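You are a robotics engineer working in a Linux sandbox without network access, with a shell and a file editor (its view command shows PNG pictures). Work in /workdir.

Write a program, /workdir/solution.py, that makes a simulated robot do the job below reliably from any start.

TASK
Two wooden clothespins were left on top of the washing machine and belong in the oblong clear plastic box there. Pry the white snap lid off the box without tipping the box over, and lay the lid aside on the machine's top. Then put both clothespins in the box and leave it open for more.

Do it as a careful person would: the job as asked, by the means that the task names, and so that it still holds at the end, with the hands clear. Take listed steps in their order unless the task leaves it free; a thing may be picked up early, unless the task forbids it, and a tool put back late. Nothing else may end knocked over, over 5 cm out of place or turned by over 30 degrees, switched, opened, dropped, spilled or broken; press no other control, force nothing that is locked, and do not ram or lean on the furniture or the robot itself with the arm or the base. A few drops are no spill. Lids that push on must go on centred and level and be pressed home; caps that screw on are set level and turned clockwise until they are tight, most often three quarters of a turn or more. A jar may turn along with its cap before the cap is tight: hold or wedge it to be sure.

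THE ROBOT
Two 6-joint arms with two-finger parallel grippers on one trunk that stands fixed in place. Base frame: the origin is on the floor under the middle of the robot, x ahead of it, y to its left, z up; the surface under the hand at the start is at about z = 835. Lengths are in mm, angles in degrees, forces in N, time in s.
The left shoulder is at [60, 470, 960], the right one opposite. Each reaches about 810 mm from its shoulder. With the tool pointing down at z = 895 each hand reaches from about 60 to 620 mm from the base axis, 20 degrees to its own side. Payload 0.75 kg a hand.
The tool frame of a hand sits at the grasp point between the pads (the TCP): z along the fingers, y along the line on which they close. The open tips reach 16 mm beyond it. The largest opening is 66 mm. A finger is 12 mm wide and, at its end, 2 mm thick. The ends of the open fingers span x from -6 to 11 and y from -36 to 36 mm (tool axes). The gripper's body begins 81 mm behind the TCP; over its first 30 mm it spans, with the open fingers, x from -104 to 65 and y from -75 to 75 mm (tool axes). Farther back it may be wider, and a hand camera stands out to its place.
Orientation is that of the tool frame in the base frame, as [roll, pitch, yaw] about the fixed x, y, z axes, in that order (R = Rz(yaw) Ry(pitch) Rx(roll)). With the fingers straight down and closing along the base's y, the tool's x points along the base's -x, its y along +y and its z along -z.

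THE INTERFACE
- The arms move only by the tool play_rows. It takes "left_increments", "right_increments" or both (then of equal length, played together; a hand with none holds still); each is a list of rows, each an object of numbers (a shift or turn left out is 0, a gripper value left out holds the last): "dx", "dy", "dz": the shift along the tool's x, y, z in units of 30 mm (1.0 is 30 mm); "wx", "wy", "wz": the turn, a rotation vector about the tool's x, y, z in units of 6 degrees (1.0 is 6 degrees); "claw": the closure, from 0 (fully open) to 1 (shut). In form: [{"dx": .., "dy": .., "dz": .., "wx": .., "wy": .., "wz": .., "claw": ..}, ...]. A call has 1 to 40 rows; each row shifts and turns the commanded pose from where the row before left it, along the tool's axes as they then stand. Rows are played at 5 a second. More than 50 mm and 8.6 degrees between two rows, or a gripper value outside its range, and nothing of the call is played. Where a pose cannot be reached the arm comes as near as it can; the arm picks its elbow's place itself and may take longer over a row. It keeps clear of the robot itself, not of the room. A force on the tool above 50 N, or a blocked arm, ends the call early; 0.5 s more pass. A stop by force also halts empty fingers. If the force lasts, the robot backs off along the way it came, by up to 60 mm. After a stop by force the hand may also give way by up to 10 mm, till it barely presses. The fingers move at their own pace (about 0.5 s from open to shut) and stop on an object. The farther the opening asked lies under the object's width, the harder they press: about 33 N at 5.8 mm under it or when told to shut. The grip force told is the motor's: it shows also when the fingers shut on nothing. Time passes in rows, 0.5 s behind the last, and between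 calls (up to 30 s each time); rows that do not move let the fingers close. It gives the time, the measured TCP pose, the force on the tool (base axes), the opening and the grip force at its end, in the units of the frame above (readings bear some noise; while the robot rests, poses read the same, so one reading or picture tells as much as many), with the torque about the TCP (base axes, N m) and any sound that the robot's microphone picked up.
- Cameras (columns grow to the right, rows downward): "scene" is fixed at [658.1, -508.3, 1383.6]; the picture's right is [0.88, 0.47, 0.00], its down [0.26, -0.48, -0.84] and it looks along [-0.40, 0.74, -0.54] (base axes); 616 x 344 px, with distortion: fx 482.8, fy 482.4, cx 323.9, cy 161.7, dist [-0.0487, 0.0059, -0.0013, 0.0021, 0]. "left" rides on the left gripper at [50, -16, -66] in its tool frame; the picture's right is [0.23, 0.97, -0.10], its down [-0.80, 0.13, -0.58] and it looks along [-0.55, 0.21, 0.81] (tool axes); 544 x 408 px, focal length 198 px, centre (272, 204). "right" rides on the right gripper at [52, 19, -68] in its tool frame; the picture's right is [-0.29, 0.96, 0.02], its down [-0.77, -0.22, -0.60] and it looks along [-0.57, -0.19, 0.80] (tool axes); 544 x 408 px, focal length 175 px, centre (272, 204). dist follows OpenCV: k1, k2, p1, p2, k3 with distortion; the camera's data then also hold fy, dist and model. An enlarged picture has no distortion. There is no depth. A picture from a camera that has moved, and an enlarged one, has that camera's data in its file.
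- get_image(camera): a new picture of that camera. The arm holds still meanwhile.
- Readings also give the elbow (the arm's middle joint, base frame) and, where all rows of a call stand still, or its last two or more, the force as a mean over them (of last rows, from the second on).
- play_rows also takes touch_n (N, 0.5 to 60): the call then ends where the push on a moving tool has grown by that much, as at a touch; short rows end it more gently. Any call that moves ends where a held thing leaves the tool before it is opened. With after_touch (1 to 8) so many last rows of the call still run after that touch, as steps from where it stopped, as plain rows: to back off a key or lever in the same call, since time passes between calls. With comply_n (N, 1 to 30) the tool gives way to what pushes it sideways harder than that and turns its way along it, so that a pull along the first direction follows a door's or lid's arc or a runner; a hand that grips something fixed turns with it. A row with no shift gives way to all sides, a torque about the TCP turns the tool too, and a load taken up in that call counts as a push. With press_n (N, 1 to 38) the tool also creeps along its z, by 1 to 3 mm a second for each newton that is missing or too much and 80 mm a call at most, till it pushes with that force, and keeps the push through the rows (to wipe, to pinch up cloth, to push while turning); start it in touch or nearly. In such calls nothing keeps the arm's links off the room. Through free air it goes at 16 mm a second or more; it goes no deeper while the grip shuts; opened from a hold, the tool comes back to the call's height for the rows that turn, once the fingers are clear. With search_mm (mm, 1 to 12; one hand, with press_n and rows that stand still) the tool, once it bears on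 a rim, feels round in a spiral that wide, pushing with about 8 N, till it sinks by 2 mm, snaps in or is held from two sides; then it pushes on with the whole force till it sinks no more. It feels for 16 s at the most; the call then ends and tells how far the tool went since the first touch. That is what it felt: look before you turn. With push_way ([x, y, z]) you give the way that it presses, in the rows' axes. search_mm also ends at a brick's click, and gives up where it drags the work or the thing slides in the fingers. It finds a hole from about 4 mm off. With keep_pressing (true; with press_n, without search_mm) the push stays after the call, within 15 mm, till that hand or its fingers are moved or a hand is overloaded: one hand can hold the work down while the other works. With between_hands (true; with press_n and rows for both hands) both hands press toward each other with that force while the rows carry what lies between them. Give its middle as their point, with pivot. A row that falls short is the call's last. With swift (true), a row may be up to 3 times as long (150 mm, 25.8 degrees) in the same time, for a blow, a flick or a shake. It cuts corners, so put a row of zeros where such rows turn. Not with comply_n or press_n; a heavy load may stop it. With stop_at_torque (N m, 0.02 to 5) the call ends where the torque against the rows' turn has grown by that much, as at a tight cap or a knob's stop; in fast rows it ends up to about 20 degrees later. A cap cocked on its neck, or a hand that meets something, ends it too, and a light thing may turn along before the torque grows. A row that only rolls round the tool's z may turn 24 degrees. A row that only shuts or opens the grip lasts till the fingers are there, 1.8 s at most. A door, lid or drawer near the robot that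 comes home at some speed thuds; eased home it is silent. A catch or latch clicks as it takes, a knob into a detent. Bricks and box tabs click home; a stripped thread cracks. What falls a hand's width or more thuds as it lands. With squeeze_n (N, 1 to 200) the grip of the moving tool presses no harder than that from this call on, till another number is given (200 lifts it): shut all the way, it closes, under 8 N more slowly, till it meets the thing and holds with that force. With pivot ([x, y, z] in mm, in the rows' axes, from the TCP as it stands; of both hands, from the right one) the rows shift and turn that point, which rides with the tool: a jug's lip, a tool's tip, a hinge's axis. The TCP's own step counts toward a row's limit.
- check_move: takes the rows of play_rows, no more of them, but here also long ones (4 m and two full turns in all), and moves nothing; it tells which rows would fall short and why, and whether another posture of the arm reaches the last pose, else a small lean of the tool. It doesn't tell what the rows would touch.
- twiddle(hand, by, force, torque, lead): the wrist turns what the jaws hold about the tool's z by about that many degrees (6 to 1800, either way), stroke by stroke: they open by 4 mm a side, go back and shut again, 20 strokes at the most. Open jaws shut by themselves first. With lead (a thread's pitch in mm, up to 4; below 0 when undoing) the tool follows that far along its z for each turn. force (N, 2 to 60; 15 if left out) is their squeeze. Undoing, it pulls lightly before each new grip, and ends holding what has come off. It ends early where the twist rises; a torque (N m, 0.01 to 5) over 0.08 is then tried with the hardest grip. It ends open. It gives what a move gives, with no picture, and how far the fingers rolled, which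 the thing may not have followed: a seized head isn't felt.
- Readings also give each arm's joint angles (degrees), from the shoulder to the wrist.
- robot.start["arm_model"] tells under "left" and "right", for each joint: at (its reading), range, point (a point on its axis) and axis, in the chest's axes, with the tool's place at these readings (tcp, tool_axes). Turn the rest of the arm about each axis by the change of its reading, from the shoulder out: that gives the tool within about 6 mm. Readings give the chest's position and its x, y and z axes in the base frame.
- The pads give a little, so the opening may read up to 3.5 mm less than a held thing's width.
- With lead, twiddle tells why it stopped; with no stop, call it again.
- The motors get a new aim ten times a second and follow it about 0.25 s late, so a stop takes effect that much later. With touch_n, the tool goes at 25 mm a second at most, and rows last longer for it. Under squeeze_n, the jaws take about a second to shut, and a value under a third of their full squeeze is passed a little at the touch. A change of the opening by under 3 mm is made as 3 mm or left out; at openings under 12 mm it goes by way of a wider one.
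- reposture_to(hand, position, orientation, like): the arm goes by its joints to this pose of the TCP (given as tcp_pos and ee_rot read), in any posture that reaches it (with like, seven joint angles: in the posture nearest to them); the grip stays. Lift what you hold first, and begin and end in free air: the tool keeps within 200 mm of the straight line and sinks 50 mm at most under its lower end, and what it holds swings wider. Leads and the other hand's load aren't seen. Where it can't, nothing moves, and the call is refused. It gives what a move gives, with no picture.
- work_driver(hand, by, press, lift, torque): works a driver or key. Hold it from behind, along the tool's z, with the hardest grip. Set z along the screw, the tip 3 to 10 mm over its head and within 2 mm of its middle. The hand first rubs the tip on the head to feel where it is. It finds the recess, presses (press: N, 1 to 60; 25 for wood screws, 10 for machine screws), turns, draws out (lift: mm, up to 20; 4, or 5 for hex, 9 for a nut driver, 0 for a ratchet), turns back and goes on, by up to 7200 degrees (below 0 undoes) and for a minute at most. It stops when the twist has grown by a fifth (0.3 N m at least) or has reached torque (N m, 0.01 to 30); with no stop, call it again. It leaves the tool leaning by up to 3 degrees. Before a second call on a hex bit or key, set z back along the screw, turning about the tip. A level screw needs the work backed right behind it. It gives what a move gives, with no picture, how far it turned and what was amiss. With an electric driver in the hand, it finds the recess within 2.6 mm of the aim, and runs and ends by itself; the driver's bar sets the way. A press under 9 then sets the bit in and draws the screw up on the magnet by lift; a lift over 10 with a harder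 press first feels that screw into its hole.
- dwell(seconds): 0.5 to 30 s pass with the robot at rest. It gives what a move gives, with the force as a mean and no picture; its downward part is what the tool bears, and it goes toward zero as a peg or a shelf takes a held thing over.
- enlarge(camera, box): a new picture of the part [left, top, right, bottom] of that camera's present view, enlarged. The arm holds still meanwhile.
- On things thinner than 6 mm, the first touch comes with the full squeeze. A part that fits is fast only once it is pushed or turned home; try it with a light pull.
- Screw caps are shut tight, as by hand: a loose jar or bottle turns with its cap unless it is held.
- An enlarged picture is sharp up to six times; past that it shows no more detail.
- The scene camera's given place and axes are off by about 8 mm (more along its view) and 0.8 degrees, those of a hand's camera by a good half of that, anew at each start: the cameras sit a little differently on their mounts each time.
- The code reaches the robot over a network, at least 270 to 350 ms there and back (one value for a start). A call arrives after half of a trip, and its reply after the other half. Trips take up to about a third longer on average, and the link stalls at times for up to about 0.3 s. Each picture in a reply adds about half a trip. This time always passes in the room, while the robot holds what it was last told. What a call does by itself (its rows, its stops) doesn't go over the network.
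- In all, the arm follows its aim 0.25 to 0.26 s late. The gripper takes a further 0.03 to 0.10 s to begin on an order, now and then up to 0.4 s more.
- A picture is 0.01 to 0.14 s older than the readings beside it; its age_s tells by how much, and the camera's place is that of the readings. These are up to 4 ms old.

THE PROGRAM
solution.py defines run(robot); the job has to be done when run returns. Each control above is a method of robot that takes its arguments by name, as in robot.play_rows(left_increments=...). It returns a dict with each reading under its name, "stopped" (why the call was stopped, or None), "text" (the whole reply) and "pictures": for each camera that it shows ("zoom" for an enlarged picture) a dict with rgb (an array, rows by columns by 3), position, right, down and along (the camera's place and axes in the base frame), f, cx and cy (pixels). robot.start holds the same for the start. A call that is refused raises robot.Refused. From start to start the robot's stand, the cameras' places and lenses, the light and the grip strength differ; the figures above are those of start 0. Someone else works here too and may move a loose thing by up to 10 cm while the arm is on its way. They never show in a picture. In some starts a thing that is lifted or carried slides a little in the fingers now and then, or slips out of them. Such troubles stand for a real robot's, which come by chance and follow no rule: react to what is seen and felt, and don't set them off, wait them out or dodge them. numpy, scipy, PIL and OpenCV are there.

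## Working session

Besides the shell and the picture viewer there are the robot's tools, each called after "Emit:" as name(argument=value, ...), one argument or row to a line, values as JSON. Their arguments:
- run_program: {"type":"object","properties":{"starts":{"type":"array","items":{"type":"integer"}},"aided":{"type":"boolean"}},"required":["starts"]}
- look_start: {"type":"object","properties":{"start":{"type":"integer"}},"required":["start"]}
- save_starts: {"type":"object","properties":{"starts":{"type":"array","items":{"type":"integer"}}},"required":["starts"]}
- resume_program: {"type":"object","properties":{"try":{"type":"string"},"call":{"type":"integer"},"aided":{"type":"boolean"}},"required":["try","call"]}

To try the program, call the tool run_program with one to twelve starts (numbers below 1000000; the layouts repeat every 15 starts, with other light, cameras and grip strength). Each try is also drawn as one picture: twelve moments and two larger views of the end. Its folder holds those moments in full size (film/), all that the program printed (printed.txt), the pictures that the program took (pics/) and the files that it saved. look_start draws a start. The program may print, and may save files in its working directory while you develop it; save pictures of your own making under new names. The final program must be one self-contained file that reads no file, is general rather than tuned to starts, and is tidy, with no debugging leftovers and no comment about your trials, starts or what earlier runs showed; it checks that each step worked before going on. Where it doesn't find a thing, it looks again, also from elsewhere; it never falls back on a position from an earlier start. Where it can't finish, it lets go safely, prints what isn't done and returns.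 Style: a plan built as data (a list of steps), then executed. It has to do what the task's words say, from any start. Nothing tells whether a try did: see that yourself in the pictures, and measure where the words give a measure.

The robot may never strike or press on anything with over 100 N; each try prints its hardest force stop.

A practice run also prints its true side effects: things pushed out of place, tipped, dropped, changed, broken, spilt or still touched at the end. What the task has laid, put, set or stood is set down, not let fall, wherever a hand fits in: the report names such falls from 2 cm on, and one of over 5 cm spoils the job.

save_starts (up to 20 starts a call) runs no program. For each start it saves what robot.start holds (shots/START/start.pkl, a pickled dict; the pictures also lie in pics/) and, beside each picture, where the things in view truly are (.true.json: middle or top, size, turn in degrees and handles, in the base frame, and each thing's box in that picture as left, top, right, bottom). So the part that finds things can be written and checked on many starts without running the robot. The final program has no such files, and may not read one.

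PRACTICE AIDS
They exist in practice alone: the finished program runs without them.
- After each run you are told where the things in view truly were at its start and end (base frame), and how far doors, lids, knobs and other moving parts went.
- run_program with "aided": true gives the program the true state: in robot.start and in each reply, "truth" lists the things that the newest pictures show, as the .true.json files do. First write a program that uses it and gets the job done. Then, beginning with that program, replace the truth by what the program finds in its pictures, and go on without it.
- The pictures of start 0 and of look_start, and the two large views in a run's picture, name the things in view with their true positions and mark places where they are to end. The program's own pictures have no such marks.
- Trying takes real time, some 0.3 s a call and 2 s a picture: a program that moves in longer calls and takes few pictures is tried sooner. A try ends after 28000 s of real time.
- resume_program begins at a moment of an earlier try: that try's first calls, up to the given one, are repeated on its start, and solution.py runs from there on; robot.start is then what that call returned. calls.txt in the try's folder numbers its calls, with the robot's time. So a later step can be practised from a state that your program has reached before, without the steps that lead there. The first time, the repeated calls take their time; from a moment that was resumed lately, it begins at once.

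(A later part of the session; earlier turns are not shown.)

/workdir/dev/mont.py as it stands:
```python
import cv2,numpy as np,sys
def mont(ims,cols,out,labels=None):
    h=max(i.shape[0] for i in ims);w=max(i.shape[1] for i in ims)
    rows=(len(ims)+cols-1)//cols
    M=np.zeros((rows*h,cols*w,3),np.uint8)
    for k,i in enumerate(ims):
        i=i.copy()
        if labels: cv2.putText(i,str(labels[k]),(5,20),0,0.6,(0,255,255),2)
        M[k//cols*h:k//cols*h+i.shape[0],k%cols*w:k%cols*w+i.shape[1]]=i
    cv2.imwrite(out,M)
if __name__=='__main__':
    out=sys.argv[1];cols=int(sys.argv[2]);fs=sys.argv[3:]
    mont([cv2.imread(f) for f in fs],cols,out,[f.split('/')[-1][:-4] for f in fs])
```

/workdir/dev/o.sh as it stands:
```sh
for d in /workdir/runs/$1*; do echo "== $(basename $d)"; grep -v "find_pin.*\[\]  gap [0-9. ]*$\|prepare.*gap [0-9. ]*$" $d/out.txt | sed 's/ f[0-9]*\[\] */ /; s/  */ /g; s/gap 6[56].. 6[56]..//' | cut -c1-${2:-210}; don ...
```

Emit:
run_program(
  starts=[0,3,12],
  aided=true,
)

```text
start 0: the program ran to its end; ended at 146 s after 70 calls; force stops 0; side effects: none; picture: runs/021_start0/film.png
truly, at the start (base frame, mm): food box middle [416.0, -8.0, 877.0], turned 96.0 degrees; wooden clothespin middle [438.0, 168.0, 854.0], turned 96.0 degrees; wooden clothespin middle [534.0, 173.0, 854.0], turned -161.0 degrees; lid middle [416.0, -8.0, 906.0], turned 96.0 degrees; washing machine program dial middle [290.0, 4.0, 773.0], turned to -0.0 degrees (shut 0.0, open 315.0); washing machine power button middle [314.0, -149.0, 757.0], slid to -0.0 (shut 0.0, open 2.0); washing machine soap drawer middle [362.0, 193.0, 766.0], slid to 0.0 (shut 0.0, open 200.0); washing machine start button middle [325.0, -254.0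, 757.0], slid to -0.0 (shut 0.0, open 2.0)
truly, at the end (base frame, mm): food box middle [414.0, -9.0, 877.0], turned 95.0 degrees; wooden clothespin middle [418.0, -18.0, 858.0], turned 95.0 degrees; food box top [414.0, -9.0, 851.0], turned 95.0 degrees; wooden clothespin middle [413.0, -19.0, 871.0], turned 95.0 degrees; washing machine start button middle [325.0, -254.0, 757.0], slid to -0.0 (shut 0.0, open 2.0); washing machine soap drawer middle [362.0, 193.0, 766.0], slid to 0.0 (shut 0.0, open 200.0); washing machine power button middle [314.0, -149.0, 757.0], slid to -0.0 (shut 0.0, open 2.0); washing machine program dial middle [290.0, 4.0, 773.0], turned to -0.0 degrees (shut 0.0, open 315.0); lid middle [556.0, -89.0, 865.0], turned 95.0 degrees
truly, parts that move: washing machine program dial turns from 0 (shut) to 315 (open) degrees: -0 at the start, -0 to -0 on the way, -0 at the end; washing machine power button slides from 0 (shut) to 2 (open) mm: -0 at the start, -0 to -0 on the way, -0 at the end; washing machine soap drawer slides from 0 (shut) to 200 (open) mm: 0 at the start, 0 to 0 on the way, 0 at the end; washing machine start button slides from 0 (shut) to 2 (open) mm: -0 at the start, -0 to -0 on the way, -0 at the end; tumble dryer start button slides from 0 (shut) to 2 (open) mm: -0 at the start, -0 to -0 on the way, -0 at the end; hot tap turns from 0 (shut) to 85 (open) degrees: 0 at the start, 0 to 0 on the way, 0 at the end
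Done: the lid lies beside the box and both clothespins are in it.

start 3: the program ran to its end; ended at 159 s after 77 calls; force stops 0; side effects: none; picture: runs/021_start3/film.png
truly, at the start (base frame, mm): food box middle [430.0, -175.0, 885.0], turned 84.0 degrees; wooden clothespin middle [487.0, -8.0, 862.0], turned 84.0 degrees; wooden clothespin middle [584.0, -25.0, 862.0], turned 179.0 degrees; lid middle [430.0, -175.0, 914.0], turned 84.0 degrees; washing machine power button middle [301.0, -293.0, 766.0], slid to -0.0 (shut 0.0, open 2.0); washing machine soap drawer middle [418.0, 32.0, 775.0], slid to 0.0 (shut 0.0, open 200.0); washing machine program dial middle [308.0, -138.0, 782.0], turned to -0.0 degrees (shut 0.0, open 315.0); white vinegar bottle middle [748.0, -391.0, 962.0], turned -142.0 degrees
truly, at the end (base frame, mm): food box middle [433.0, -170.0, 885.0], turned 82.0 degrees; wooden clothespin middle [436.0, -165.0, 866.0], turned 84.0 degrees; food box top [433.0, -170.0, 859.0], turned 82.0 degrees; wooden clothespin middle [433.0, -179.0, 880.0], turned -98.0 degrees; washing machine power button middle [301.0, -293.0, 766.0], slid to -0.0 (shut 0.0, open 2.0); washing machine program dial middle [308.0, -138.0, 782.0], turned to -0.0 degrees (shut 0.0, open 315.0); tumble dryer start button middle [334.0, 231.0, 766.0], slid to -0.0 (shut 0.0, open 2.0); washing machine start button middle [290.0, -398.0, 766.0], slid to -0.0 (shut 0.0, open 2.0); lid middle [540.0, -289.0, 874.0], turned 84.0 degrees; tumble dryer program dial middle [352.0, 491.0, 782.0], turned to -0.0 degrees (shut 0.0, open 315.0); washing machine soap drawer middle [418.0, 32.0, 775.0], slid to 0.0 (shut 0.0, open 200.0)
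truly, parts that move: washing machine power button slides from 0 (shut) to 2 (open) mm: -0 at the start, -0 to -0 on the way, -0 at the end; washing machine soap drawer slides from 0 (shut) to 200 (open) mm: 0 at the start, 0 to 0 on the way, 0 at the end; washing machine program dial turns from 0 (shut) to 315 (open) degrees: -0 at the start, -0 to -0 on the way, -0 at the end; tumble dryer start button slides from 0 (shut) to 2 (open) mm: -0 at the start, -0 to -0 on the way, -0 at the end; hot tap turns from 0 (shut) to 85 (open) degrees: 0 at the start, 0 to 0 on the way, 0 at the end; tumble dryer program dial turns from 0 (shut) to 315 (open) degrees: -0 at the start, -0 to -0 on the way, -0 at the end; washing machine start button slides from 0 (shut) to 2 (open) mm: -0 at the start, -0 to -0 on the way, -0 at the end
Done: the lid lies beside the box and both clothespins are in it.

start 12: the program ran to its end; ended at 318 s after 146 calls; force stops 3, the hardest at 61 N; side effects: none; picture: runs/021_start12/film.png
truly, at the start (base frame, mm): food box middle [480.0, -64.0, 880.0], turned 93.0 degrees; wooden clothespin middle [510.0, 111.0, 858.0], turned 93.0 degrees; wooden clothespin middle [605.0, 119.0, 858.0], turned -166.0 degrees; lid middle [480.0, -64.0, 908.0], turned 93.0 degrees; washing machine program dial middle [355.0, -46.0, 778.0], turned to -0.0 degrees (shut 0.0, open 315.0); washing machine power button middle [372.0, -200.0, 762.0], slid to -0.0 (shut 0.0, open 2.0); washing machine soap drawer middle [436.0, 140.0, 771.0], slid to 0.0 (shut 0.0, open 200.0); washing machine start button middle [378.0, -305.0, 762.0], slid to -0.0 (shut 0.0, open 2.0)
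truly, at the end (base frame, mm): food box middle [486.0, -50.0, 880.0], turned 91.0 degrees; wooden clothespin middle [489.0, -52.0, 862.0], turned 92.0 degrees; food box top [486.0, -50.0, 855.0], turned 91.0 degrees; wooden clothespin middle [490.0, -33.0, 874.0], turned 93.0 degrees; washing machine power button middle [372.0, -200.0, 762.0], slid to -0.0 (shut 0.0, open 2.0); washing machine start button middle [378.0, -305.0, 762.0], slid to -0.0 (shut 0.0, open 2.0); tumble dryer power button middle [315.0, 428.0, 762.0], slid to -0.0 (shut 0.0, open 2.0); washing machine program dial middle [355.0, -46.0, 778.0], turned to -0.0 degrees (shut 0.0, open 315.0); washing machine soap drawer middle [436.0, 140.0, 771.0], slid to 0.0 (shut 0.0, open 200.0)
truly, parts that move: washing machine program dial turns from 0 (shut) to 315 (open) degrees: -0 at the start, -0 to -0 on the way, -0 at the end; washing machine power button slides from 0 (shut) to 2 (open) mm: -0 at the start, -0 to -0 on the way, -0 at the end; washing machine soap drawer slides from 0 (shut) to 200 (open) mm: 0 at the start, 0 to 0 on the way, 0 at the end; washing machine start button slides from 0 (shut) to 2 (open) mm: -0 at the start, -0 to -0 on the way, -0 at the end; tumble dryer start button slides from 0 (shut) to 2 (open) mm: -0 at the start, -0 to -0 on the way, -0 at the end; tumble dryer power button slides from 0 (shut) to 2 (open) mm: -0 at the start, -0 to -0 on the way, -0 at the end
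Could not lay the clothespin in the box: the left hand's camera does not see it where it was.
Could not lay the clothespin in the box: the left hand's camera does not see it where it was.
Could not pick the clothespin up: a move ended early (stopped in row 1 (left hand): the force on the tool passed its limit at 54 N (the readings are from after the stop); the commanded pose is now the measured one).
Could not pick the clothespin up: a move ended early (stopped in row 1 (left hand): the force on the tool passed its limit at 61 N (the readings are from after the stop); the commanded pose is now the measured one).
Could not pick the clothespin up: a move ended early (stopped in row 1 (left hand): the force on the tool passed its limit at 50 N (the readings are from after the stop); the commanded pose is now the measured one).
Done: the lid lies beside the box and both clothespins are in it.
```

```bash
cd /workdir && sh dev/o.sh 021
```

```text
== 021_start0
#3-3 t0 find_box f2[0.7]  
#4-3 t0 choose_spot [-100. -122. 0.]  
#4-9 t17 close_in f3[0.65, 0.67, 0.76, 0.7]  
#10-11 t23 hold_tab [1.039, 1.039, 1.039] gap 66.1 49.0 box[417,-7,877]y95t0 lid[417,-7,906]y95t0 
#12-18 t37 pry f7[0.72] gap 66.1 49.0 ['pop'] box[417,-8,877]y95t0 lid[417,-8,911]y95t4 
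#19-20 t40 lift_lid f8[0.56, 0.79] (0, 9) gap 66.1 49.0 box[413,-8,877]y95t0 lid[417,-19,950]y95t8 
#21-24 t51 lay_lid_aside  box[413,-8,877]y95t0 lid[556,-89,865]y95t0 
#25-28 t62 check_box_open f10[0.65, 0.8]  
#30-29 t62 choose_grip left 80 30 0 5  
#30-39 t84 pick_pin f12[108, 110] -2.2 gap 12.9 65.8 box[413,-8,877]y95t0 pin[438,170,942]y95t1 pin[534,173,854]y-161t0 
#40-46 t98 stow_pin f14[0.68, 0.65] gap 20.7 65.8 box[414,-9,877]y95t0 pin[416,-14,858]y95t0 pin[534,173,854]y-161t0 
#47-48 t99 check_pin_in_box 1361  
#51-50 t105 choose_grip left 80 30 0 5  
#51-60 t124 pick_pin f16[110, 114] -1.4 gap 12.9 65.8 box[414,-9,877]y95t0 pin[416,-14,858]y95t0 pin[535,173,934]y-161t1 
#61-67 t139 stow_pin f18[0.61, 0.66] gap 20.7 65.8 box[414,-9,877]y95t0 pin[418,-18,858]y95t0 pin[413,-19,871]y95t8 
#68-69 t140 check_pin_in_box 1759  
#70-70 t146 park  
== 021_start12
#3-3 t0 find_box f2[0.83]  
#4-3 t0 choose_spot [ -60. -122. 0.]  
#4-9 t16 close_in f3[0.66, 0.58, 0.78, 0.57]  
#10-11 t22 hold_tab [0.982, 0.99, 0.99] gap 66.0 46.7 box[481,-63,880]y93t0 lid[481,-63,908]y93t0 
#12-18 t36 pry f7[0.78] gap 66.0 46.7 ['pop'] box[482,-63,880]y93t0 lid[482,-63,913]y93t3 
#19-20 t39 lift_lid f8[0.52, 0.78] (-7, 7) gap 66.0 46.7 box[478,-63,880]y92t0 lid[480,-76,950]y93t7 
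#21-24 t50 lay_lid_aside  box[478,-63,880]y92t0 lid[608,-114,869]y92t0 
#25-27 t58 check_box_open f10[0.7, 0.88]  
#29-28 t58 choose_grip left 52 30 0 14  
#29-38 t83 pick_pin f12[98, 104] 6.7 gap 12.2 65.5 box[478,-63,880]y92t0 pin[507,109,946]y89t3 pin[605,119,858]y-166t0 
#39-42 t89 stow_pin f14[0.57, 0.54] gap 12.2 65.5 box[478,-63,880]y92t0 pin[493,-71,900]y93t16 pin[605,119,858]y-166t0 !! the left hand's camera does not see it where it was
#48-47 t108 choose_grip left 52 30 0 14 gap 22.3 65.5 
#48-57 t132 pick_pin f16[98, 103] 6.5 gap 12.2 65.5 box[483,-49,880]y91t0 pin[509,110,944]y88t3 pin[605,119,858]y-166t0 
#58-61 t137 stow_pin f18[0.67, 0.42] gap 12.2 65.5 box[483,-49,880]y91t0 pin[482,-27,914]y89t19 pin[605,119,858]y-166t0 !! the left hand's camera does not see it where it was
#67-66 t156 choose_grip left 52 30 0 14 gap 22.3 65.5 
#67-76 t179 pick_pin f20[97, 103] 6.1 gap 12.2 65.5 box[483,-48,880]y91t0 pin[513,109,940]y88t3 pin[605,119,858]y-166t0 
#77-83 t192 stow_pin f22[0.64, 0.6] gap 21.2 65.5 box[484,-45,880]y91t0 pin[487,-45,862]y92t0 pin[605,119,858]y-166t0 
#84-85 t194 check_pin_in_box 1247  
#88-87 t199 choose_grip left 57 30 1 15  
#88-96 t216 pick_pin f24[149, 147] 27.3 gap 21.2 65.5 box[484,-45,880]y91t0 pin[487,-45,862]y92t0 pin[605,123,858]y-164t0 !! a move ended early (stopped in row 1 (left hand): the force on the tool passed its li
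#101-100 t223 choose_grip left 52 30 1 14 gap 31.3 65.5 
#101-109 t241 pick_pin f26[150, 146] 29.3 gap 18.2 65.5 box[484,-45,880]y91t0 pin[487,-45,862]y92t0 pin[603,131,858]y-163t0 !! a move ended early (stopped in row 1 (left hand): the force on the tool passed its 
#114-113 t248 choose_grip left 57 30 0 15 gap 28.3 65.5 
#114-122 t266 pick_pin f28[150, 146] 27.2 gap 22.3 65.5 box[484,-45,880]y91t0 pin[487,-45,862]y92t0 pin[601,141,858]y-162t0 !! a move ended early (stopped in row 1 (left hand): the force on the tool passed its 
#127-126 t273 choose_grip left 52 30 0 14 gap 32.4 65.5 
#127-136 t294 pick_pin f30[150, 147] 29.1 gap 12.2 65.5 box[484,-45,880]y91t0 pin[487,-45,862]y92t0 pin[583,147,933]y-161t2 
#137-143 t310 stow_pin f32[0.62, 0.58] gap 21.2 65.5 box[486,-50,880]y91t0 pin[489,-52,862]y92t0 pin[490,-33,874]y93t0 
#144-145 t312 check_pin_in_box 2012  
#146-146 t318 park  
== 021_start3
#3-3 t0 find_box f2[0.73]  
#4-3 t0 choose_spot [-100. -122. 0.]  
#4-9 t16 close_in f3[0.73, 0.72, 0.8, 0.82]  
#10-11 t22 hold_tab [1.031, 1.009, 1.031] gap 66.0 48.0 box[431,-175,886]y84t0 lid[431,-175,914]y84t0 
#12-25 t48 pry f7[0.78, 0.79] gap 66.0 48.0 ['pop'] box[432,-176,885]y84t0 lid[432,-176,922]y83t6 
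#26-27 t52 lift_lid f9[0.53, 0.83] (-6, 5) gap 66.0 48.0 box[431,-175,885]y83t0 lid[432,-190,962]y84t10 
#28-31 t63 lay_lid_aside  box[431,-175,885]y83t0 lid[540,-289,874]y84t0 
#32-34 t71 check_box_open f11[0.67, 0.83]  
#36-35 t71 choose_grip right 88 30 3 7  
#36-46 t94 pick_pin f13[105, 106] -0.9 gap 66.0 12.4 box[431,-175,885]y83t0 pin[476,-21,941]y86t2 pin[584,-25,862]y179t0 
#47-53 t108 stow_pin f15[0.7, 0.62] gap 66.0 21.6 box[432,-174,885]y83t0 pin[435,-170,866]y85t0 pin[584,-25,862]y179t0 
#54-55 t110 check_pin_in_box 1312  
#58-57 t116 choose_grip right 64 16 1 9  
#58-67 t135 pick_pin f17[111, 112] 0.6 gap 66.0 12.6 box[432,-174,885]y83t0 pin[435,-170,866]y85t0 pin[571,-40,941]y180t9 
#68-74 t151 stow_pin f19[0.57, 0.62] gap 66.0 20.6 box[433,-170,885]y82t0 pin[436,-165,866]y84t0 pin[433,-179,880]y-98t5 
#75-76 t153 check_pin_in_box 1694  
#77-77 t159 park  
```

```bash
cd /workdir && python dev/mont.py dev/m1.png 3 runs/021_start12/fit{14,15,18,19,22,23,24}.jpg runs/021_start3/fit{19,20}.jpg
```

```text
(no output)
```

View /workdir/dev/m1.png

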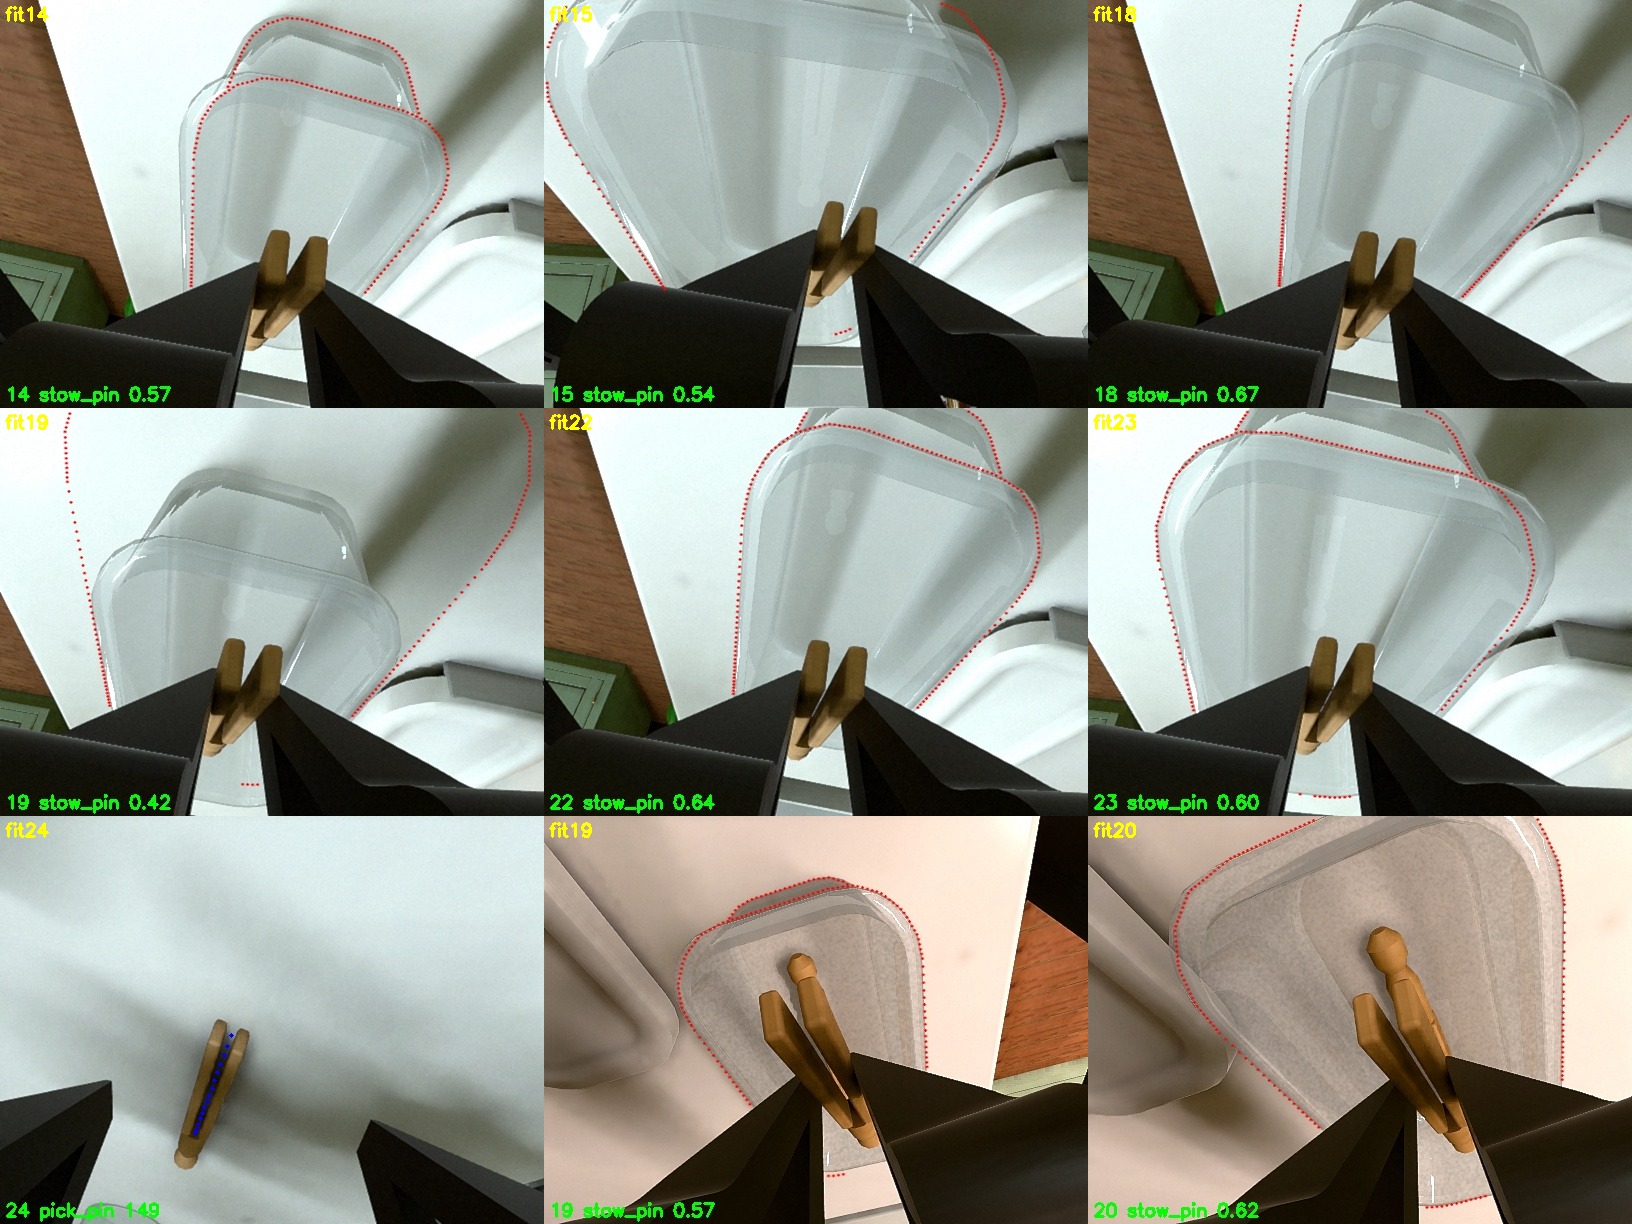

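```bash
cd /workdir && ls && wc -l src/*.py && cat src/a_motion.py src/b_vision.py
```

```text
dev
pics
runs
shots
solution.py
src
start0
  286 src/a_motion.py
  238 src/b_vision.py
   85 src/c_shapes.py
   57 src/d_camera.py
   93 src/e_planner.py
  365 src/f_job.py
   49 src/g_plan.py
 1173 total
"""Pry the lid off the clear box, lay it aside and put both clothespins in the box.

Lengths are in mm, angles in degrees. The arms read their pose some millimetres and degrees off,
so every contact is aimed with the camera of the hand that makes it.
"""
import itertools
import re
from collections import Counter
from contextlib import suppress
from dataclasses import astuple, dataclass, replace
from functools import cached_property
from typing import Callable

import cv2
import numpy as np
from scipy import ndimage
from scipy.spatial import ConvexHull
from scipy.spatial.transform import Rotation

UP = np.array([0.0, 0.0, 1.0])
FULL_GAP = 66.0
TIP = np.array([3.4, 0.0, 16.0])        # middle between the fingertips, in the tool frame


class Setback(Exception):
    """A step did not work out; the text says how."""


# ---------------------------------------------------------------- geometry

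def unit(v):
    v = np.asarray(v, float)
    return v / np.maximum(np.linalg.norm(v, axis=-1, keepdims=True), 1e-9)


def turn(vector):
    """Rotation matrix of a rotation vector."""
    return Rotation.from_rotvec(np.asarray(vector, float), degrees=True).as_matrix()


def turn_vector(matrix):
    return Rotation.from_matrix(matrix).as_rotvec(degrees=True)


def heading(yaw):
    return np.array([np.cos(np.radians(yaw)), np.sin(np.radians(yaw)), 0.0])


def yaw_of(direction):
    return float(np.degrees(np.arctan2(direction[1], direction[0])))


@dataclass(frozen=True)
class Pose:
    p: np.ndarray
    R: np.ndarray

    def at(self, points):
        """Points of this frame, in the outer frame."""
        return np.asarray(points, float) @ self.R.T + self.p

    def local(self, points):
        return (np.asarray(points, float) - self.p) @ self.R

    def __matmul__(self, other):
        return Pose(self.at(other.p), self.R @ other.R)

    def inverse(self):
        return Pose(-self.p @ self.R, self.R.T)

    def shifted(self, by):
        return Pose(self.p + by, self.R)

    def turned(self, vector, about):
        R = turn(vector)
        return Pose(about + R @ (self.p - about), R @ self.R)


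def level_pose(point, yaw):
    return Pose(np.asarray(point, float), turn(UP * yaw))


def levelled(pose):
    return level_pose(pose.p, yaw_of(pose.R[:, 0]))


def grid(xs, ys, z=0.0):
    """Level points, in rows of equal y."""
    return np.stack([*np.meshgrid(xs, ys), np.full((len(ys), len(xs)), z)], -1).astype(float)


def tool_pose(point, yaw, dip, roll=0.0, tool_point=TIP):
    """The pose that has tool_point at point, with the fingers heading along yaw and dipping
    below the level. Without roll they close level and the hand's camera is underneath."""
    ahead = heading(yaw)
    z = ahead * np.cos(np.radians(dip)) - UP * np.sin(np.radians(dip))
    y = np.cross(UP, ahead)
    R = np.column_stack([np.cross(y, z), y, z]) @ turn(UP * roll)
    return Pose(np.asarray(point, float) - R @ tool_point, R)


# ---------------------------------------------------------------- arms

class Chain:
    """Kinematics of one arm."""
    JOINTS = [0, 1, 3, 4, 5, 6]

    def __init__(self, start, side):
        model, chest = start["arm_model"][side], np.array(start["chest position"])
        self.rest = np.array(model["at"])[self.JOINTS]
        self.limits = np.array(model["range"])[self.JOINTS]
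        self.points = np.array(model["point"])[self.JOINTS] + chest
        self.axes = unit(np.array(model["axis"])[self.JOINTS])
        self.tool = Pose(np.array(model["tcp"]) + chest,
                         Rotation.from_matrix(np.array(model["tool_axes"]).T).as_matrix())
        self.shoulder, elbow, wrist = self.points[[1, 2, 4]]
        self.wrist = self.tool.local(wrist)
        self.length = np.linalg.norm(elbow - self.shoulder) + np.linalg.norm(wrist - elbow)

    def forward(self, q):
        """The tool's pose and its Jacobian (mm and degrees per degree)."""
        link, points, axes = Pose(np.zeros(3), np.eye(3)), [], []
        turns = turn(self.axes * (q - self.rest)[:, None])
        for point, axis, R in zip(self.points, self.axes, turns):
            points.append(link.at(point))
            axes.append(link.R @ axis)
            link = link @ Pose(point - R @ point, R)
        tool = link @ self.tool
        shifts = np.radians(np.cross(axes, tool.p - np.array(points)))
        return tool, np.vstack([shifts.T, np.array(axes).T])

    def solve(self, pose, q):
        """The joint angles near q that reach the pose."""
        q = np.array(q, float)
        for _ in range(60):
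            tool, jacobian = self.forward(q)
            miss = np.r_[pose.p - tool.p, turn_vector(pose.R @ tool.R.T)]
            if np.abs(miss).max() < 1e-3:
                break
            step = np.linalg.solve(jacobian.T @ jacobian + 1e-4 * np.eye(6), jacobian.T @ miss)
            q += step * min(1.0, 15.0 / np.abs(step).max())
            q[2] = max(q[2], self.limits[2, 0])
        return q

    def posture(self, pose):
        """The joint angles of the pose with the wrist bent the usual way."""
        q = self.solve(pose, self.rest)
        if q[4] < 0:
            q[3:] = q[3] + 180, -q[4], q[5] + 180
        return (q + 180) % 360 - 180

    def slack(self, pose):
        """How much farther the arm could stretch at this pose."""
        return self.length - np.linalg.norm(pose.at(self.wrist) - self.shoulder)

    def reaches(self, pose, slack=8.0):
        if self.slack(pose) < slack:
            return False
        q = self.posture(pose)
        return bool(q[4] > 10 and np.all(q > self.limits[:, 0] + 3) and np.all(q < self.limits[:, 1] - 3))

    def within_reach(self, pose, slack=5.0):
        """The pose, drawn level toward the shoulder as far as the arm's length needs."""
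        out = pose.at(self.wrist) - self.shoulder
        most = np.sqrt(max((self.length - slack) ** 2 - out[2] ** 2, 1.0))
        out[2] = 0.0
        return pose.shifted(-unit(out) * max(np.linalg.norm(out) - most, 0.0))


class Arm:
    """One soft arm. Its commands lead the wanted pose by what friction and a wanted push need."""
    SAG = np.array([0.03, -0.6, 0.0, 0.0, -0.17, 0.0])
    FRICTION = np.array([0.15, 1.2, 0.5, 0.22, 0.3, 0.12])
    STIFFNESS = np.array([3.0, 2.6, 4.0, 4.0, 4.0, 2.0])       # N m per degree

    def __init__(self, rig, side):
        self.rig, self.side = rig, side
        self.sign = 1.0 if side == "left" else -1.0
        self.chain = Chain(rig.start, side)
        self.home = self.command = self.goal = self.pose
        self.sense = np.zeros(6)                # which way each joint moved last
        self.lead = np.array([self.SAG - self.FRICTION, self.SAG + self.FRICTION])
        self.push = np.zeros(3)

    @property
    def pose(self):
        read = self.rig.readings
        R = Rotation.from_euler("xyz", read[self.side + "_ee_rot"], degrees=True).as_matrix()
        return Pose(np.array(read[self.side + "_tcp_pos"], float), R)

    @property
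    def joints(self):
        read = np.array(self.rig.readings[self.side + "_joint angles"])[Chain.JOINTS]
        return self.chain.solve(self.pose, read)

    @property
    def gap(self):
        return self.rig.readings[self.side + "_finger_gap"]

    def path(self, goal, step):
        """Poses along a straight line to the goal; a large turn goes the way of the joints."""
        origin = self.goal
        swing = turn_vector(origin.R.T @ goal.R)
        angle = np.linalg.norm(swing)
        if angle > 25:
            first, last = self.chain.solve(origin, self.joints), self.chain.posture(goal)
            angle = max(angle, np.abs(last - first)[3:].sum() / 1.3)
        count = int(max(np.linalg.norm(goal.p - origin.p) / step, angle / min(5.0, step / 2)) + 1)
        poses = []
        for part in np.arange(1, count + 1) / count:
            if angle > 25:
                R = self.chain.forward(first + (last - first) * part)[0].R
            else:
                R = origin.R @ turn(swing * part)
            poses.append(self.chain.within_reach(Pose(origin.p + (goal.p - origin.p) * part, R)))
        return poses

    def rows(self, poses):
        q, rows = self.chain.solve(self.goal, self.joints), []
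        for pose in poses:
            q, before = self.chain.solve(pose, q), q
            self.sense = np.clip(self.sense + (q - before) / 0.08, -1, 1)
            lead = (self.lead[0] * (1 - self.sense) + self.lead[1] * (1 + self.sense)) / 2
            torque = np.degrees(self.chain.forward(q)[1][:3]).T @ self.push / 1000
            command = self.chain.forward(q + lead + torque / self.STIFFNESS)[0]
            change = self.command.inverse() @ command
            swing = turn_vector(change.R)
            parts = int(max(np.linalg.norm(swing) / 8.4, np.linalg.norm(change.p) / 48) + 1)
            for k in range(parts):
                values = np.r_[change.p @ turn(swing * k / parts) / 30, swing / 6] / parts
                rows.append(dict(zip(("dx", "dy", "dz", "wx", "wy", "wz"), map(float, values))))
            self.command, self.goal = command, pose
        return rows

    def learn_friction(self, before):
        """After a move through free air, correct the lead of the joints that moved."""
        now = self.joints
        miss = np.clip(self.chain.solve(self.goal, now) - now, -0.6, 0.6)
        for j in np.flatnonzero((np.abs(now - before) > 0.6) & (np.abs(self.sense) == 1)):
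            self.lead[int(self.sense[j] > 0), j] += 0.5 * miss[j]


class Rig:
    """The robot, its newest readings and what it has heard."""

    def __init__(self, robot):
        self.robot = robot
        self.start = self.readings = robot.start
        self.heard = []
        self.left, self.right = Arm(self, "left"), Arm(self, "right")
        self.arms = (self.left, self.right)

    def play(self, rows, **options):
        """Play rows of one or both arms; the shorter list is filled up with rest."""
        count = max(map(len, rows.values()))
        rows = {arm.side + "_increments": some + [{"dx": 0.0}] * (count - len(some))
                for arm, some in rows.items()}
        for first in range(0, count, 40):
            try:
                self.readings = reply = self.robot.play_rows(
                    **{key: some[first:first + 40] for key, some in rows.items()}, **options)
                self.heard.append(str(reply.get("heard") or ""))
                trouble = reply["stopped"] or next((key for key in reply if "out of reach" in key), None)
            except self.robot.Refused as refusal:
                trouble = f"refused: {refusal}"
            if trouble:
                for arm in self.arms:
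                    arm.command = arm.goal = arm.pose
                    arm.push = np.zeros(3)
                raise Setback(f"a move ended early ({trouble})")

    def move(self, goals, step=25.0, free=True):
        """Take each arm through its pose or list of poses. free: nothing is touched on the way."""
        before, rows = {arm: arm.joints for arm in goals}, {}
        for arm, poses in goals.items():
            rows[arm] = []
            for pose in [poses] if isinstance(poses, Pose) else poses:
                rows[arm] += arm.rows(arm.path(arm.chain.within_reach(pose), step))
        self.play(rows)
        if free:
            for arm in goals:
                arm.learn_friction(before[arm])

    def grip(self, arm, gap, squeeze=200):
        self.play({arm: [{"claw": float(np.clip(1 - gap / FULL_GAP, 0, 1))}]}, squeeze_n=squeeze)
        return arm.gap


# ---------------------------------------------------------------- pictures

class View:
    """An undistorted picture and the camera that took it."""
    DIRECTIONS = 16

    def __init__(self, picture):
        self.rgb = np.asarray(picture["rgb"], np.float32)
        self.size = np.array(self.rgb.shape[1::-1])
        self.camera = Pose(np.array(picture["position"], float),
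                           np.column_stack([picture[axis] for axis in ("right", "down", "along")]))
        self.focal = picture["f"]
        self.centre = np.array([picture["cx"], picture["cy"]]) - 0.5
        self.hidden = np.ones(self.rgb.shape[:2], np.uint8)
        self.hidden[3:-3, 3:-3] = 0

    def pixels(self, points):
        local = self.camera.local(points)
        return local[..., :2] / np.maximum(local[..., 2:], 1.0) * self.focal + self.centre

    def rays(self, pixels):
        flat = (np.asarray(pixels, float) - self.centre) / self.focal
        return unit(np.concatenate([flat, np.ones_like(flat[..., :1])], -1)) @ self.camera.R.T

    def on_level(self, pixels, height):
        """The points at that height which the pixels show."""
        rays = self.rays(pixels)
        return self.camera.p + rays * (height - self.camera.p[2]) / np.minimum(rays[..., 2:], -1e-3)

    def read(self, image, pixels):
        place = np.clip(np.round(pixels), 0, self.size - 1).astype(int)
        return image[place[..., 1], place[..., 0]]

    def sample(self, image, points, unseen=0.0):
        """The values of an image at a grid of points."""
        image = np.where(self.hidden, unseen, image).astype(np.float32)
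        return cv2.remap(image, self.pixels(points).astype(np.float32), None, cv2.INTER_LINEAR, borderValue=unseen)

    def hide(self, points):
        """Note that a convex thing with these corners blocks the view."""
        hull = cv2.convexHull(np.round(self.pixels(points)).astype(np.int32))
        cv2.polylines(cv2.fillConvexPoly(self.hidden, hull, 1), [hull], True, 1, 7)

    def scale_at(self, point):
        """Pixels per mm."""
        return self.focal / max(self.camera.local(point)[2], 1.0)

    @cached_property
    def colours(self):
        """The picture, in units of the white of the machine's top."""
        rgb = cv2.GaussianBlur(self.rgb, (0, 0), 1.0)
        palest = rgb.min(2) >= np.percentile(rgb.min(2), 70)
        return rgb / (np.median(rgb[palest], axis=0) + 1)

    @cached_property
    def wood(self):
        """0 to 1: whether a pixel has the colour of wood."""
        red, green, blue = self.colours.transpose(2, 0, 1)
        warmth, redness = (red - blue) / (red + blue + 0.1), (red - green) / (red + green + 0.1)
        brown = np.minimum((warmth - 0.12) / 0.14, (redness - 0.04) / 0.05)
        return np.clip(brown, 0, 1) * (green - blue > 0.2 * (red - blue))

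    @cached_property
    def pale(self):
        """0 to 1: whether a pixel has the colour of the machine's top, lit or shaded."""
        least, most = self.colours.min(2), self.colours.max(2)
        return ((least > 0.12) & (least > 0.45 * most)) * (1 - self.wood)

    @cached_property
    def slopes(self):
        """The slope of the brightness along columns and rows, in units of the picture's grain."""
        light = np.log(cv2.GaussianBlur(self.rgb.mean(2), (0, 0), 1.0) + 25)
        slopes = np.stack(np.gradient(light)[::-1], -1)
        grain = np.median(np.linalg.norm(slopes, axis=-1)[light > np.median(light)])
        return slopes / (2 * grain + 0.002)

    @cached_property
    def edge_maps(self):
        """For each direction, 0 to 1: whether the picture gets brighter that way within 2 pixels."""
        steep = np.linalg.norm(self.slopes, axis=-1)
        clear = steep ** 2 / (steep ** 2 + 1.5)
        maps = []
        for yaw in np.arange(self.DIRECTIONS) * 360 / self.DIRECTIONS:
            facing = np.maximum(self.slopes @ heading(yaw)[:2].astype(np.float32), 0) / (steep + 1e-6)
            maps.append(cv2.dilate(clear * facing ** 16, np.ones((5, 5), np.uint8))[::2, ::2])
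        maps = np.array(maps)
        return np.maximum(maps - cv2.blur(maps.mean(0), (5, 5)), 0)


# ---------------------------------------------------------------- fitting shapes to edges

@dataclass(frozen=True)
class Part:
    """A convex part of a shape, given by points on it. A shape lists its parts front to back."""
    points: np.ndarray
    weight: float = 1.0
    dark: bool = False                  # darker than what surrounds it
    opaque: bool = True
    facing: np.ndarray = None           # a face that is seen only from this side


@dataclass(frozen=True)
class Doubt:
    """How far a pose may be from a guess."""
    level: float
    height: float
    yaw: float
    tilt: float

    @property
    def sizes(self):
        return np.array([self.level, self.level, self.height, self.tilt, self.tilt, self.yaw])


@dataclass(frozen=True)
class Outline:
    points: np.ndarray                  # in the base frame
    pixels: np.ndarray
    normals: np.ndarray                 # outward, in the picture
    weights: np.ndarray
    dark: np.ndarray
    seen: float                         # the share of it that the picture shows


def outline(view, shape, pose, spacing=5.0):
    """Points along the edges that a shape at that pose shows in the view."""
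    eye, covers, columns = pose.local(view.camera.p), [], []
    for part in shape:
        if part.facing is not None and unit(eye - part.points.mean(0)) @ part.facing < 0.15:
            continue
        points = pose.at(part.points)
        hull = cv2.convexHull(view.pixels(points).astype(np.float32), returnPoints=False)[:, 0]
        points = points[np.r_[hull, hull[0]]]
        corners = view.pixels(points)
        sides = np.diff(corners, axis=0)
        outward = unit(sides[:, ::-1] * (1, -1))
        way = np.r_[0, np.cumsum(np.minimum(np.linalg.norm(sides, axis=1), 600))]
        marks = np.arange(spacing / 2, way[-1], spacing)
        samples = np.column_stack([np.interp(marks, way, axis) for axis in points.T])
        pixels = view.pixels(samples)
        keep = np.ones(len(marks), bool)
        for normals, offsets in covers:
            keep &= (pixels @ normals.T - offsets).max(1) > 2
        if part.opaque:
            covers.append((outward, (outward * corners[:-1]).sum(1)))
        columns.append((samples[keep], pixels[keep], outward[np.searchsorted(way, marks) - 1][keep],
                        np.full(keep.sum(), part.weight), np.full(keep.sum(), part.dark)))
    columns = [np.concatenate(column) for column in zip(*columns)]
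    seen = view.read(view.hidden, columns[1]) == 0
    return Outline(*(column[seen] for column in columns), seen.sum() / max(len(seen), 1))


def edges_near(view, line, reach):
    """For each point of an outline: how far out the nearest edge lies, and how clear it is."""
    steps = np.arange(-reach - 0.5, reach + 0.6, 0.5)
    along = line.normals[:, ::-1] * (1, -1)
    places = line.pixels[:, None] + line.normals[:, None] * steps[:, None]
    slopes = sum(cv2.remap(view.slopes, (places + along[:, None] * aside).astype(np.float32), None,
                           cv2.INTER_LINEAR) for aside in (-2, 0, 2)) / 3
    rise = np.einsum("nkc,nc->nk", slopes, line.normals)
    rise = np.where(line.dark[:, None], np.maximum(rise, 0), np.abs(rise))
    square = (rise / (np.linalg.norm(slopes, axis=-1) + 1e-6))[:, 1:-1] ** 8
    before, peak, after = rise[:, :-2], rise[:, 1:-1], rise[:, 2:]
    clear = peak ** 2 / (peak ** 2 + 1) * square * (peak >= before) * (peak > after)
    offsets = steps[1:-1] + 0.25 * (after - before) / np.maximum(2 * peak - before - after, 1e-6)
    best = np.arange(len(clear)), np.argmax(clear * (1 - 0.5 * (steps[1:-1] / reach) ** 2), axis=1)
    return np.clip(offsets[best], -reach, reach), clear[best]


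def nudged(pose, change):
    return Pose(pose.p + change[:3], turn(change[3:]) @ pose.R)


def refine(view, shape, pose, guess, doubt, reaches=(8, 6, 5, 4, 3, 3, 2, 2)):
    """Draw the outline onto the edges near it. Gives the pose and the share of it that has edges."""
    for reach in reaches:
        line = outline(view, shape, pose)
        if len(line.points) < 10:
            return pose, 0.0
        offsets, clear = edges_near(view, line, reach)
        local = view.camera.local(line.points)
        slant = np.einsum("nc,nc->n", line.normals, local[:, :2] / local[:, 2:])
        shifts = np.c_[line.normals, -slant] * view.focal / local[:, 2:] @ view.camera.R.T
        jacobian = np.c_[shifts, np.radians(np.cross(line.points - pose.p, shifts))]
        strayed = np.r_[pose.p - guess.p, turn_vector(pose.R @ guess.R.T)]
        hold, change = 6 / doubt.sizes ** 2, np.zeros(6)
        for _ in range(3):
            trust = line.weights * clear / (1 + ((offsets - jacobian @ change) / (0.4 * reach)) ** 2) ** 2
            change = np.linalg.solve(jacobian.T * trust @ jacobian + np.diag(hold),
                                     jacobian.T * trust @ offsets - hold * strayed)
        pose = nudged(pose, change)
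    match = clear * np.exp(-((offsets - jacobian @ change) / 1.5) ** 2)
    return pose, float(np.average(match, weights=line.weights))


def slide(view, shape, pose, distance):
    """Slide the outline over the picture by up to that many mm. Gives the best match and its shift."""
    line = outline(view, shape, pose, spacing=8.0)
    if len(line.points) < 10:
        return 0.0, np.zeros(2)
    maps, count = view.edge_maps, View.DIRECTIONS
    reach = int(min(distance * view.scale_at(pose.p) / 2, 60)) + 1
    ways = np.round(np.arctan2(line.normals[:, 1], line.normals[:, 0]) / (2 * np.pi) * count).astype(int)
    total = np.zeros((2 * reach + 1, 2 * reach + 1), np.float32)
    for (x, y), way, weight, dark in zip(np.round(line.pixels / 2).astype(int) - reach, ways,
                                         line.weights, line.dark):
        window = maps[:, max(y, 0):y + len(total), max(x, 0):x + len(total)]
        match = window[way] if dark else np.maximum(window[way], window[way - count // 2])
        total[max(-y, 0):, max(-x, 0):][:match.shape[0], :match.shape[1]] += weight * match
    _, best, _, place = cv2.minMaxLoc(cv2.blur(total, (3, 3)))
    return best / line.weights.sum() * np.sqrt(line.seen), (np.array(place) - reach) * 2.0


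def slid(view, shape, pose, doubt):
    """The pose, moved to where its outline matches best when slid over the picture, and the match."""
    match, shift = slide(view, shape, pose, min(doubt.level, 60))
    ray = view.rays(view.pixels(pose.p) + shift)
    ease = ray / doubt.sizes[:3] ** 2
    return Pose(view.camera.p + ray * ((pose.p - view.camera.p) @ ease) / (ray @ ease), pose.R), match


def locate(view, shape, guess, doubt, tries=100):
    """The pose near the guess at which the shape fits the picture best, and how well (0 to 1)."""
    def merit(fit):
        return fit[1] * np.sqrt(outline(view, shape, fit[0]).seen)

    draws = np.random.default_rng(0).uniform(-1, 1, (tries, 6))
    draws[0] = 0.0
    rough = sorted((slid(view, shape, nudged(guess, draw * doubt.sizes), doubt) for draw in draws),
                   key=lambda fit: -fit[1])
    best = max((refine(view, shape, pose, guess, doubt) for pose, _ in rough[:10]), key=merit)
    close = Doubt(*np.minimum(astuple(doubt), (6, 6, 3, 3)))
    for draw in draws[:10]:
        pose, _ = slid(view, shape, nudged(best[0], draw * close.sizes), close)
        best = max(best, refine(view, shape, pose, guess, doubt), key=merit)
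    return refine(view, shape, best[0], guess, doubt, reaches=(3, 2, 2))
```

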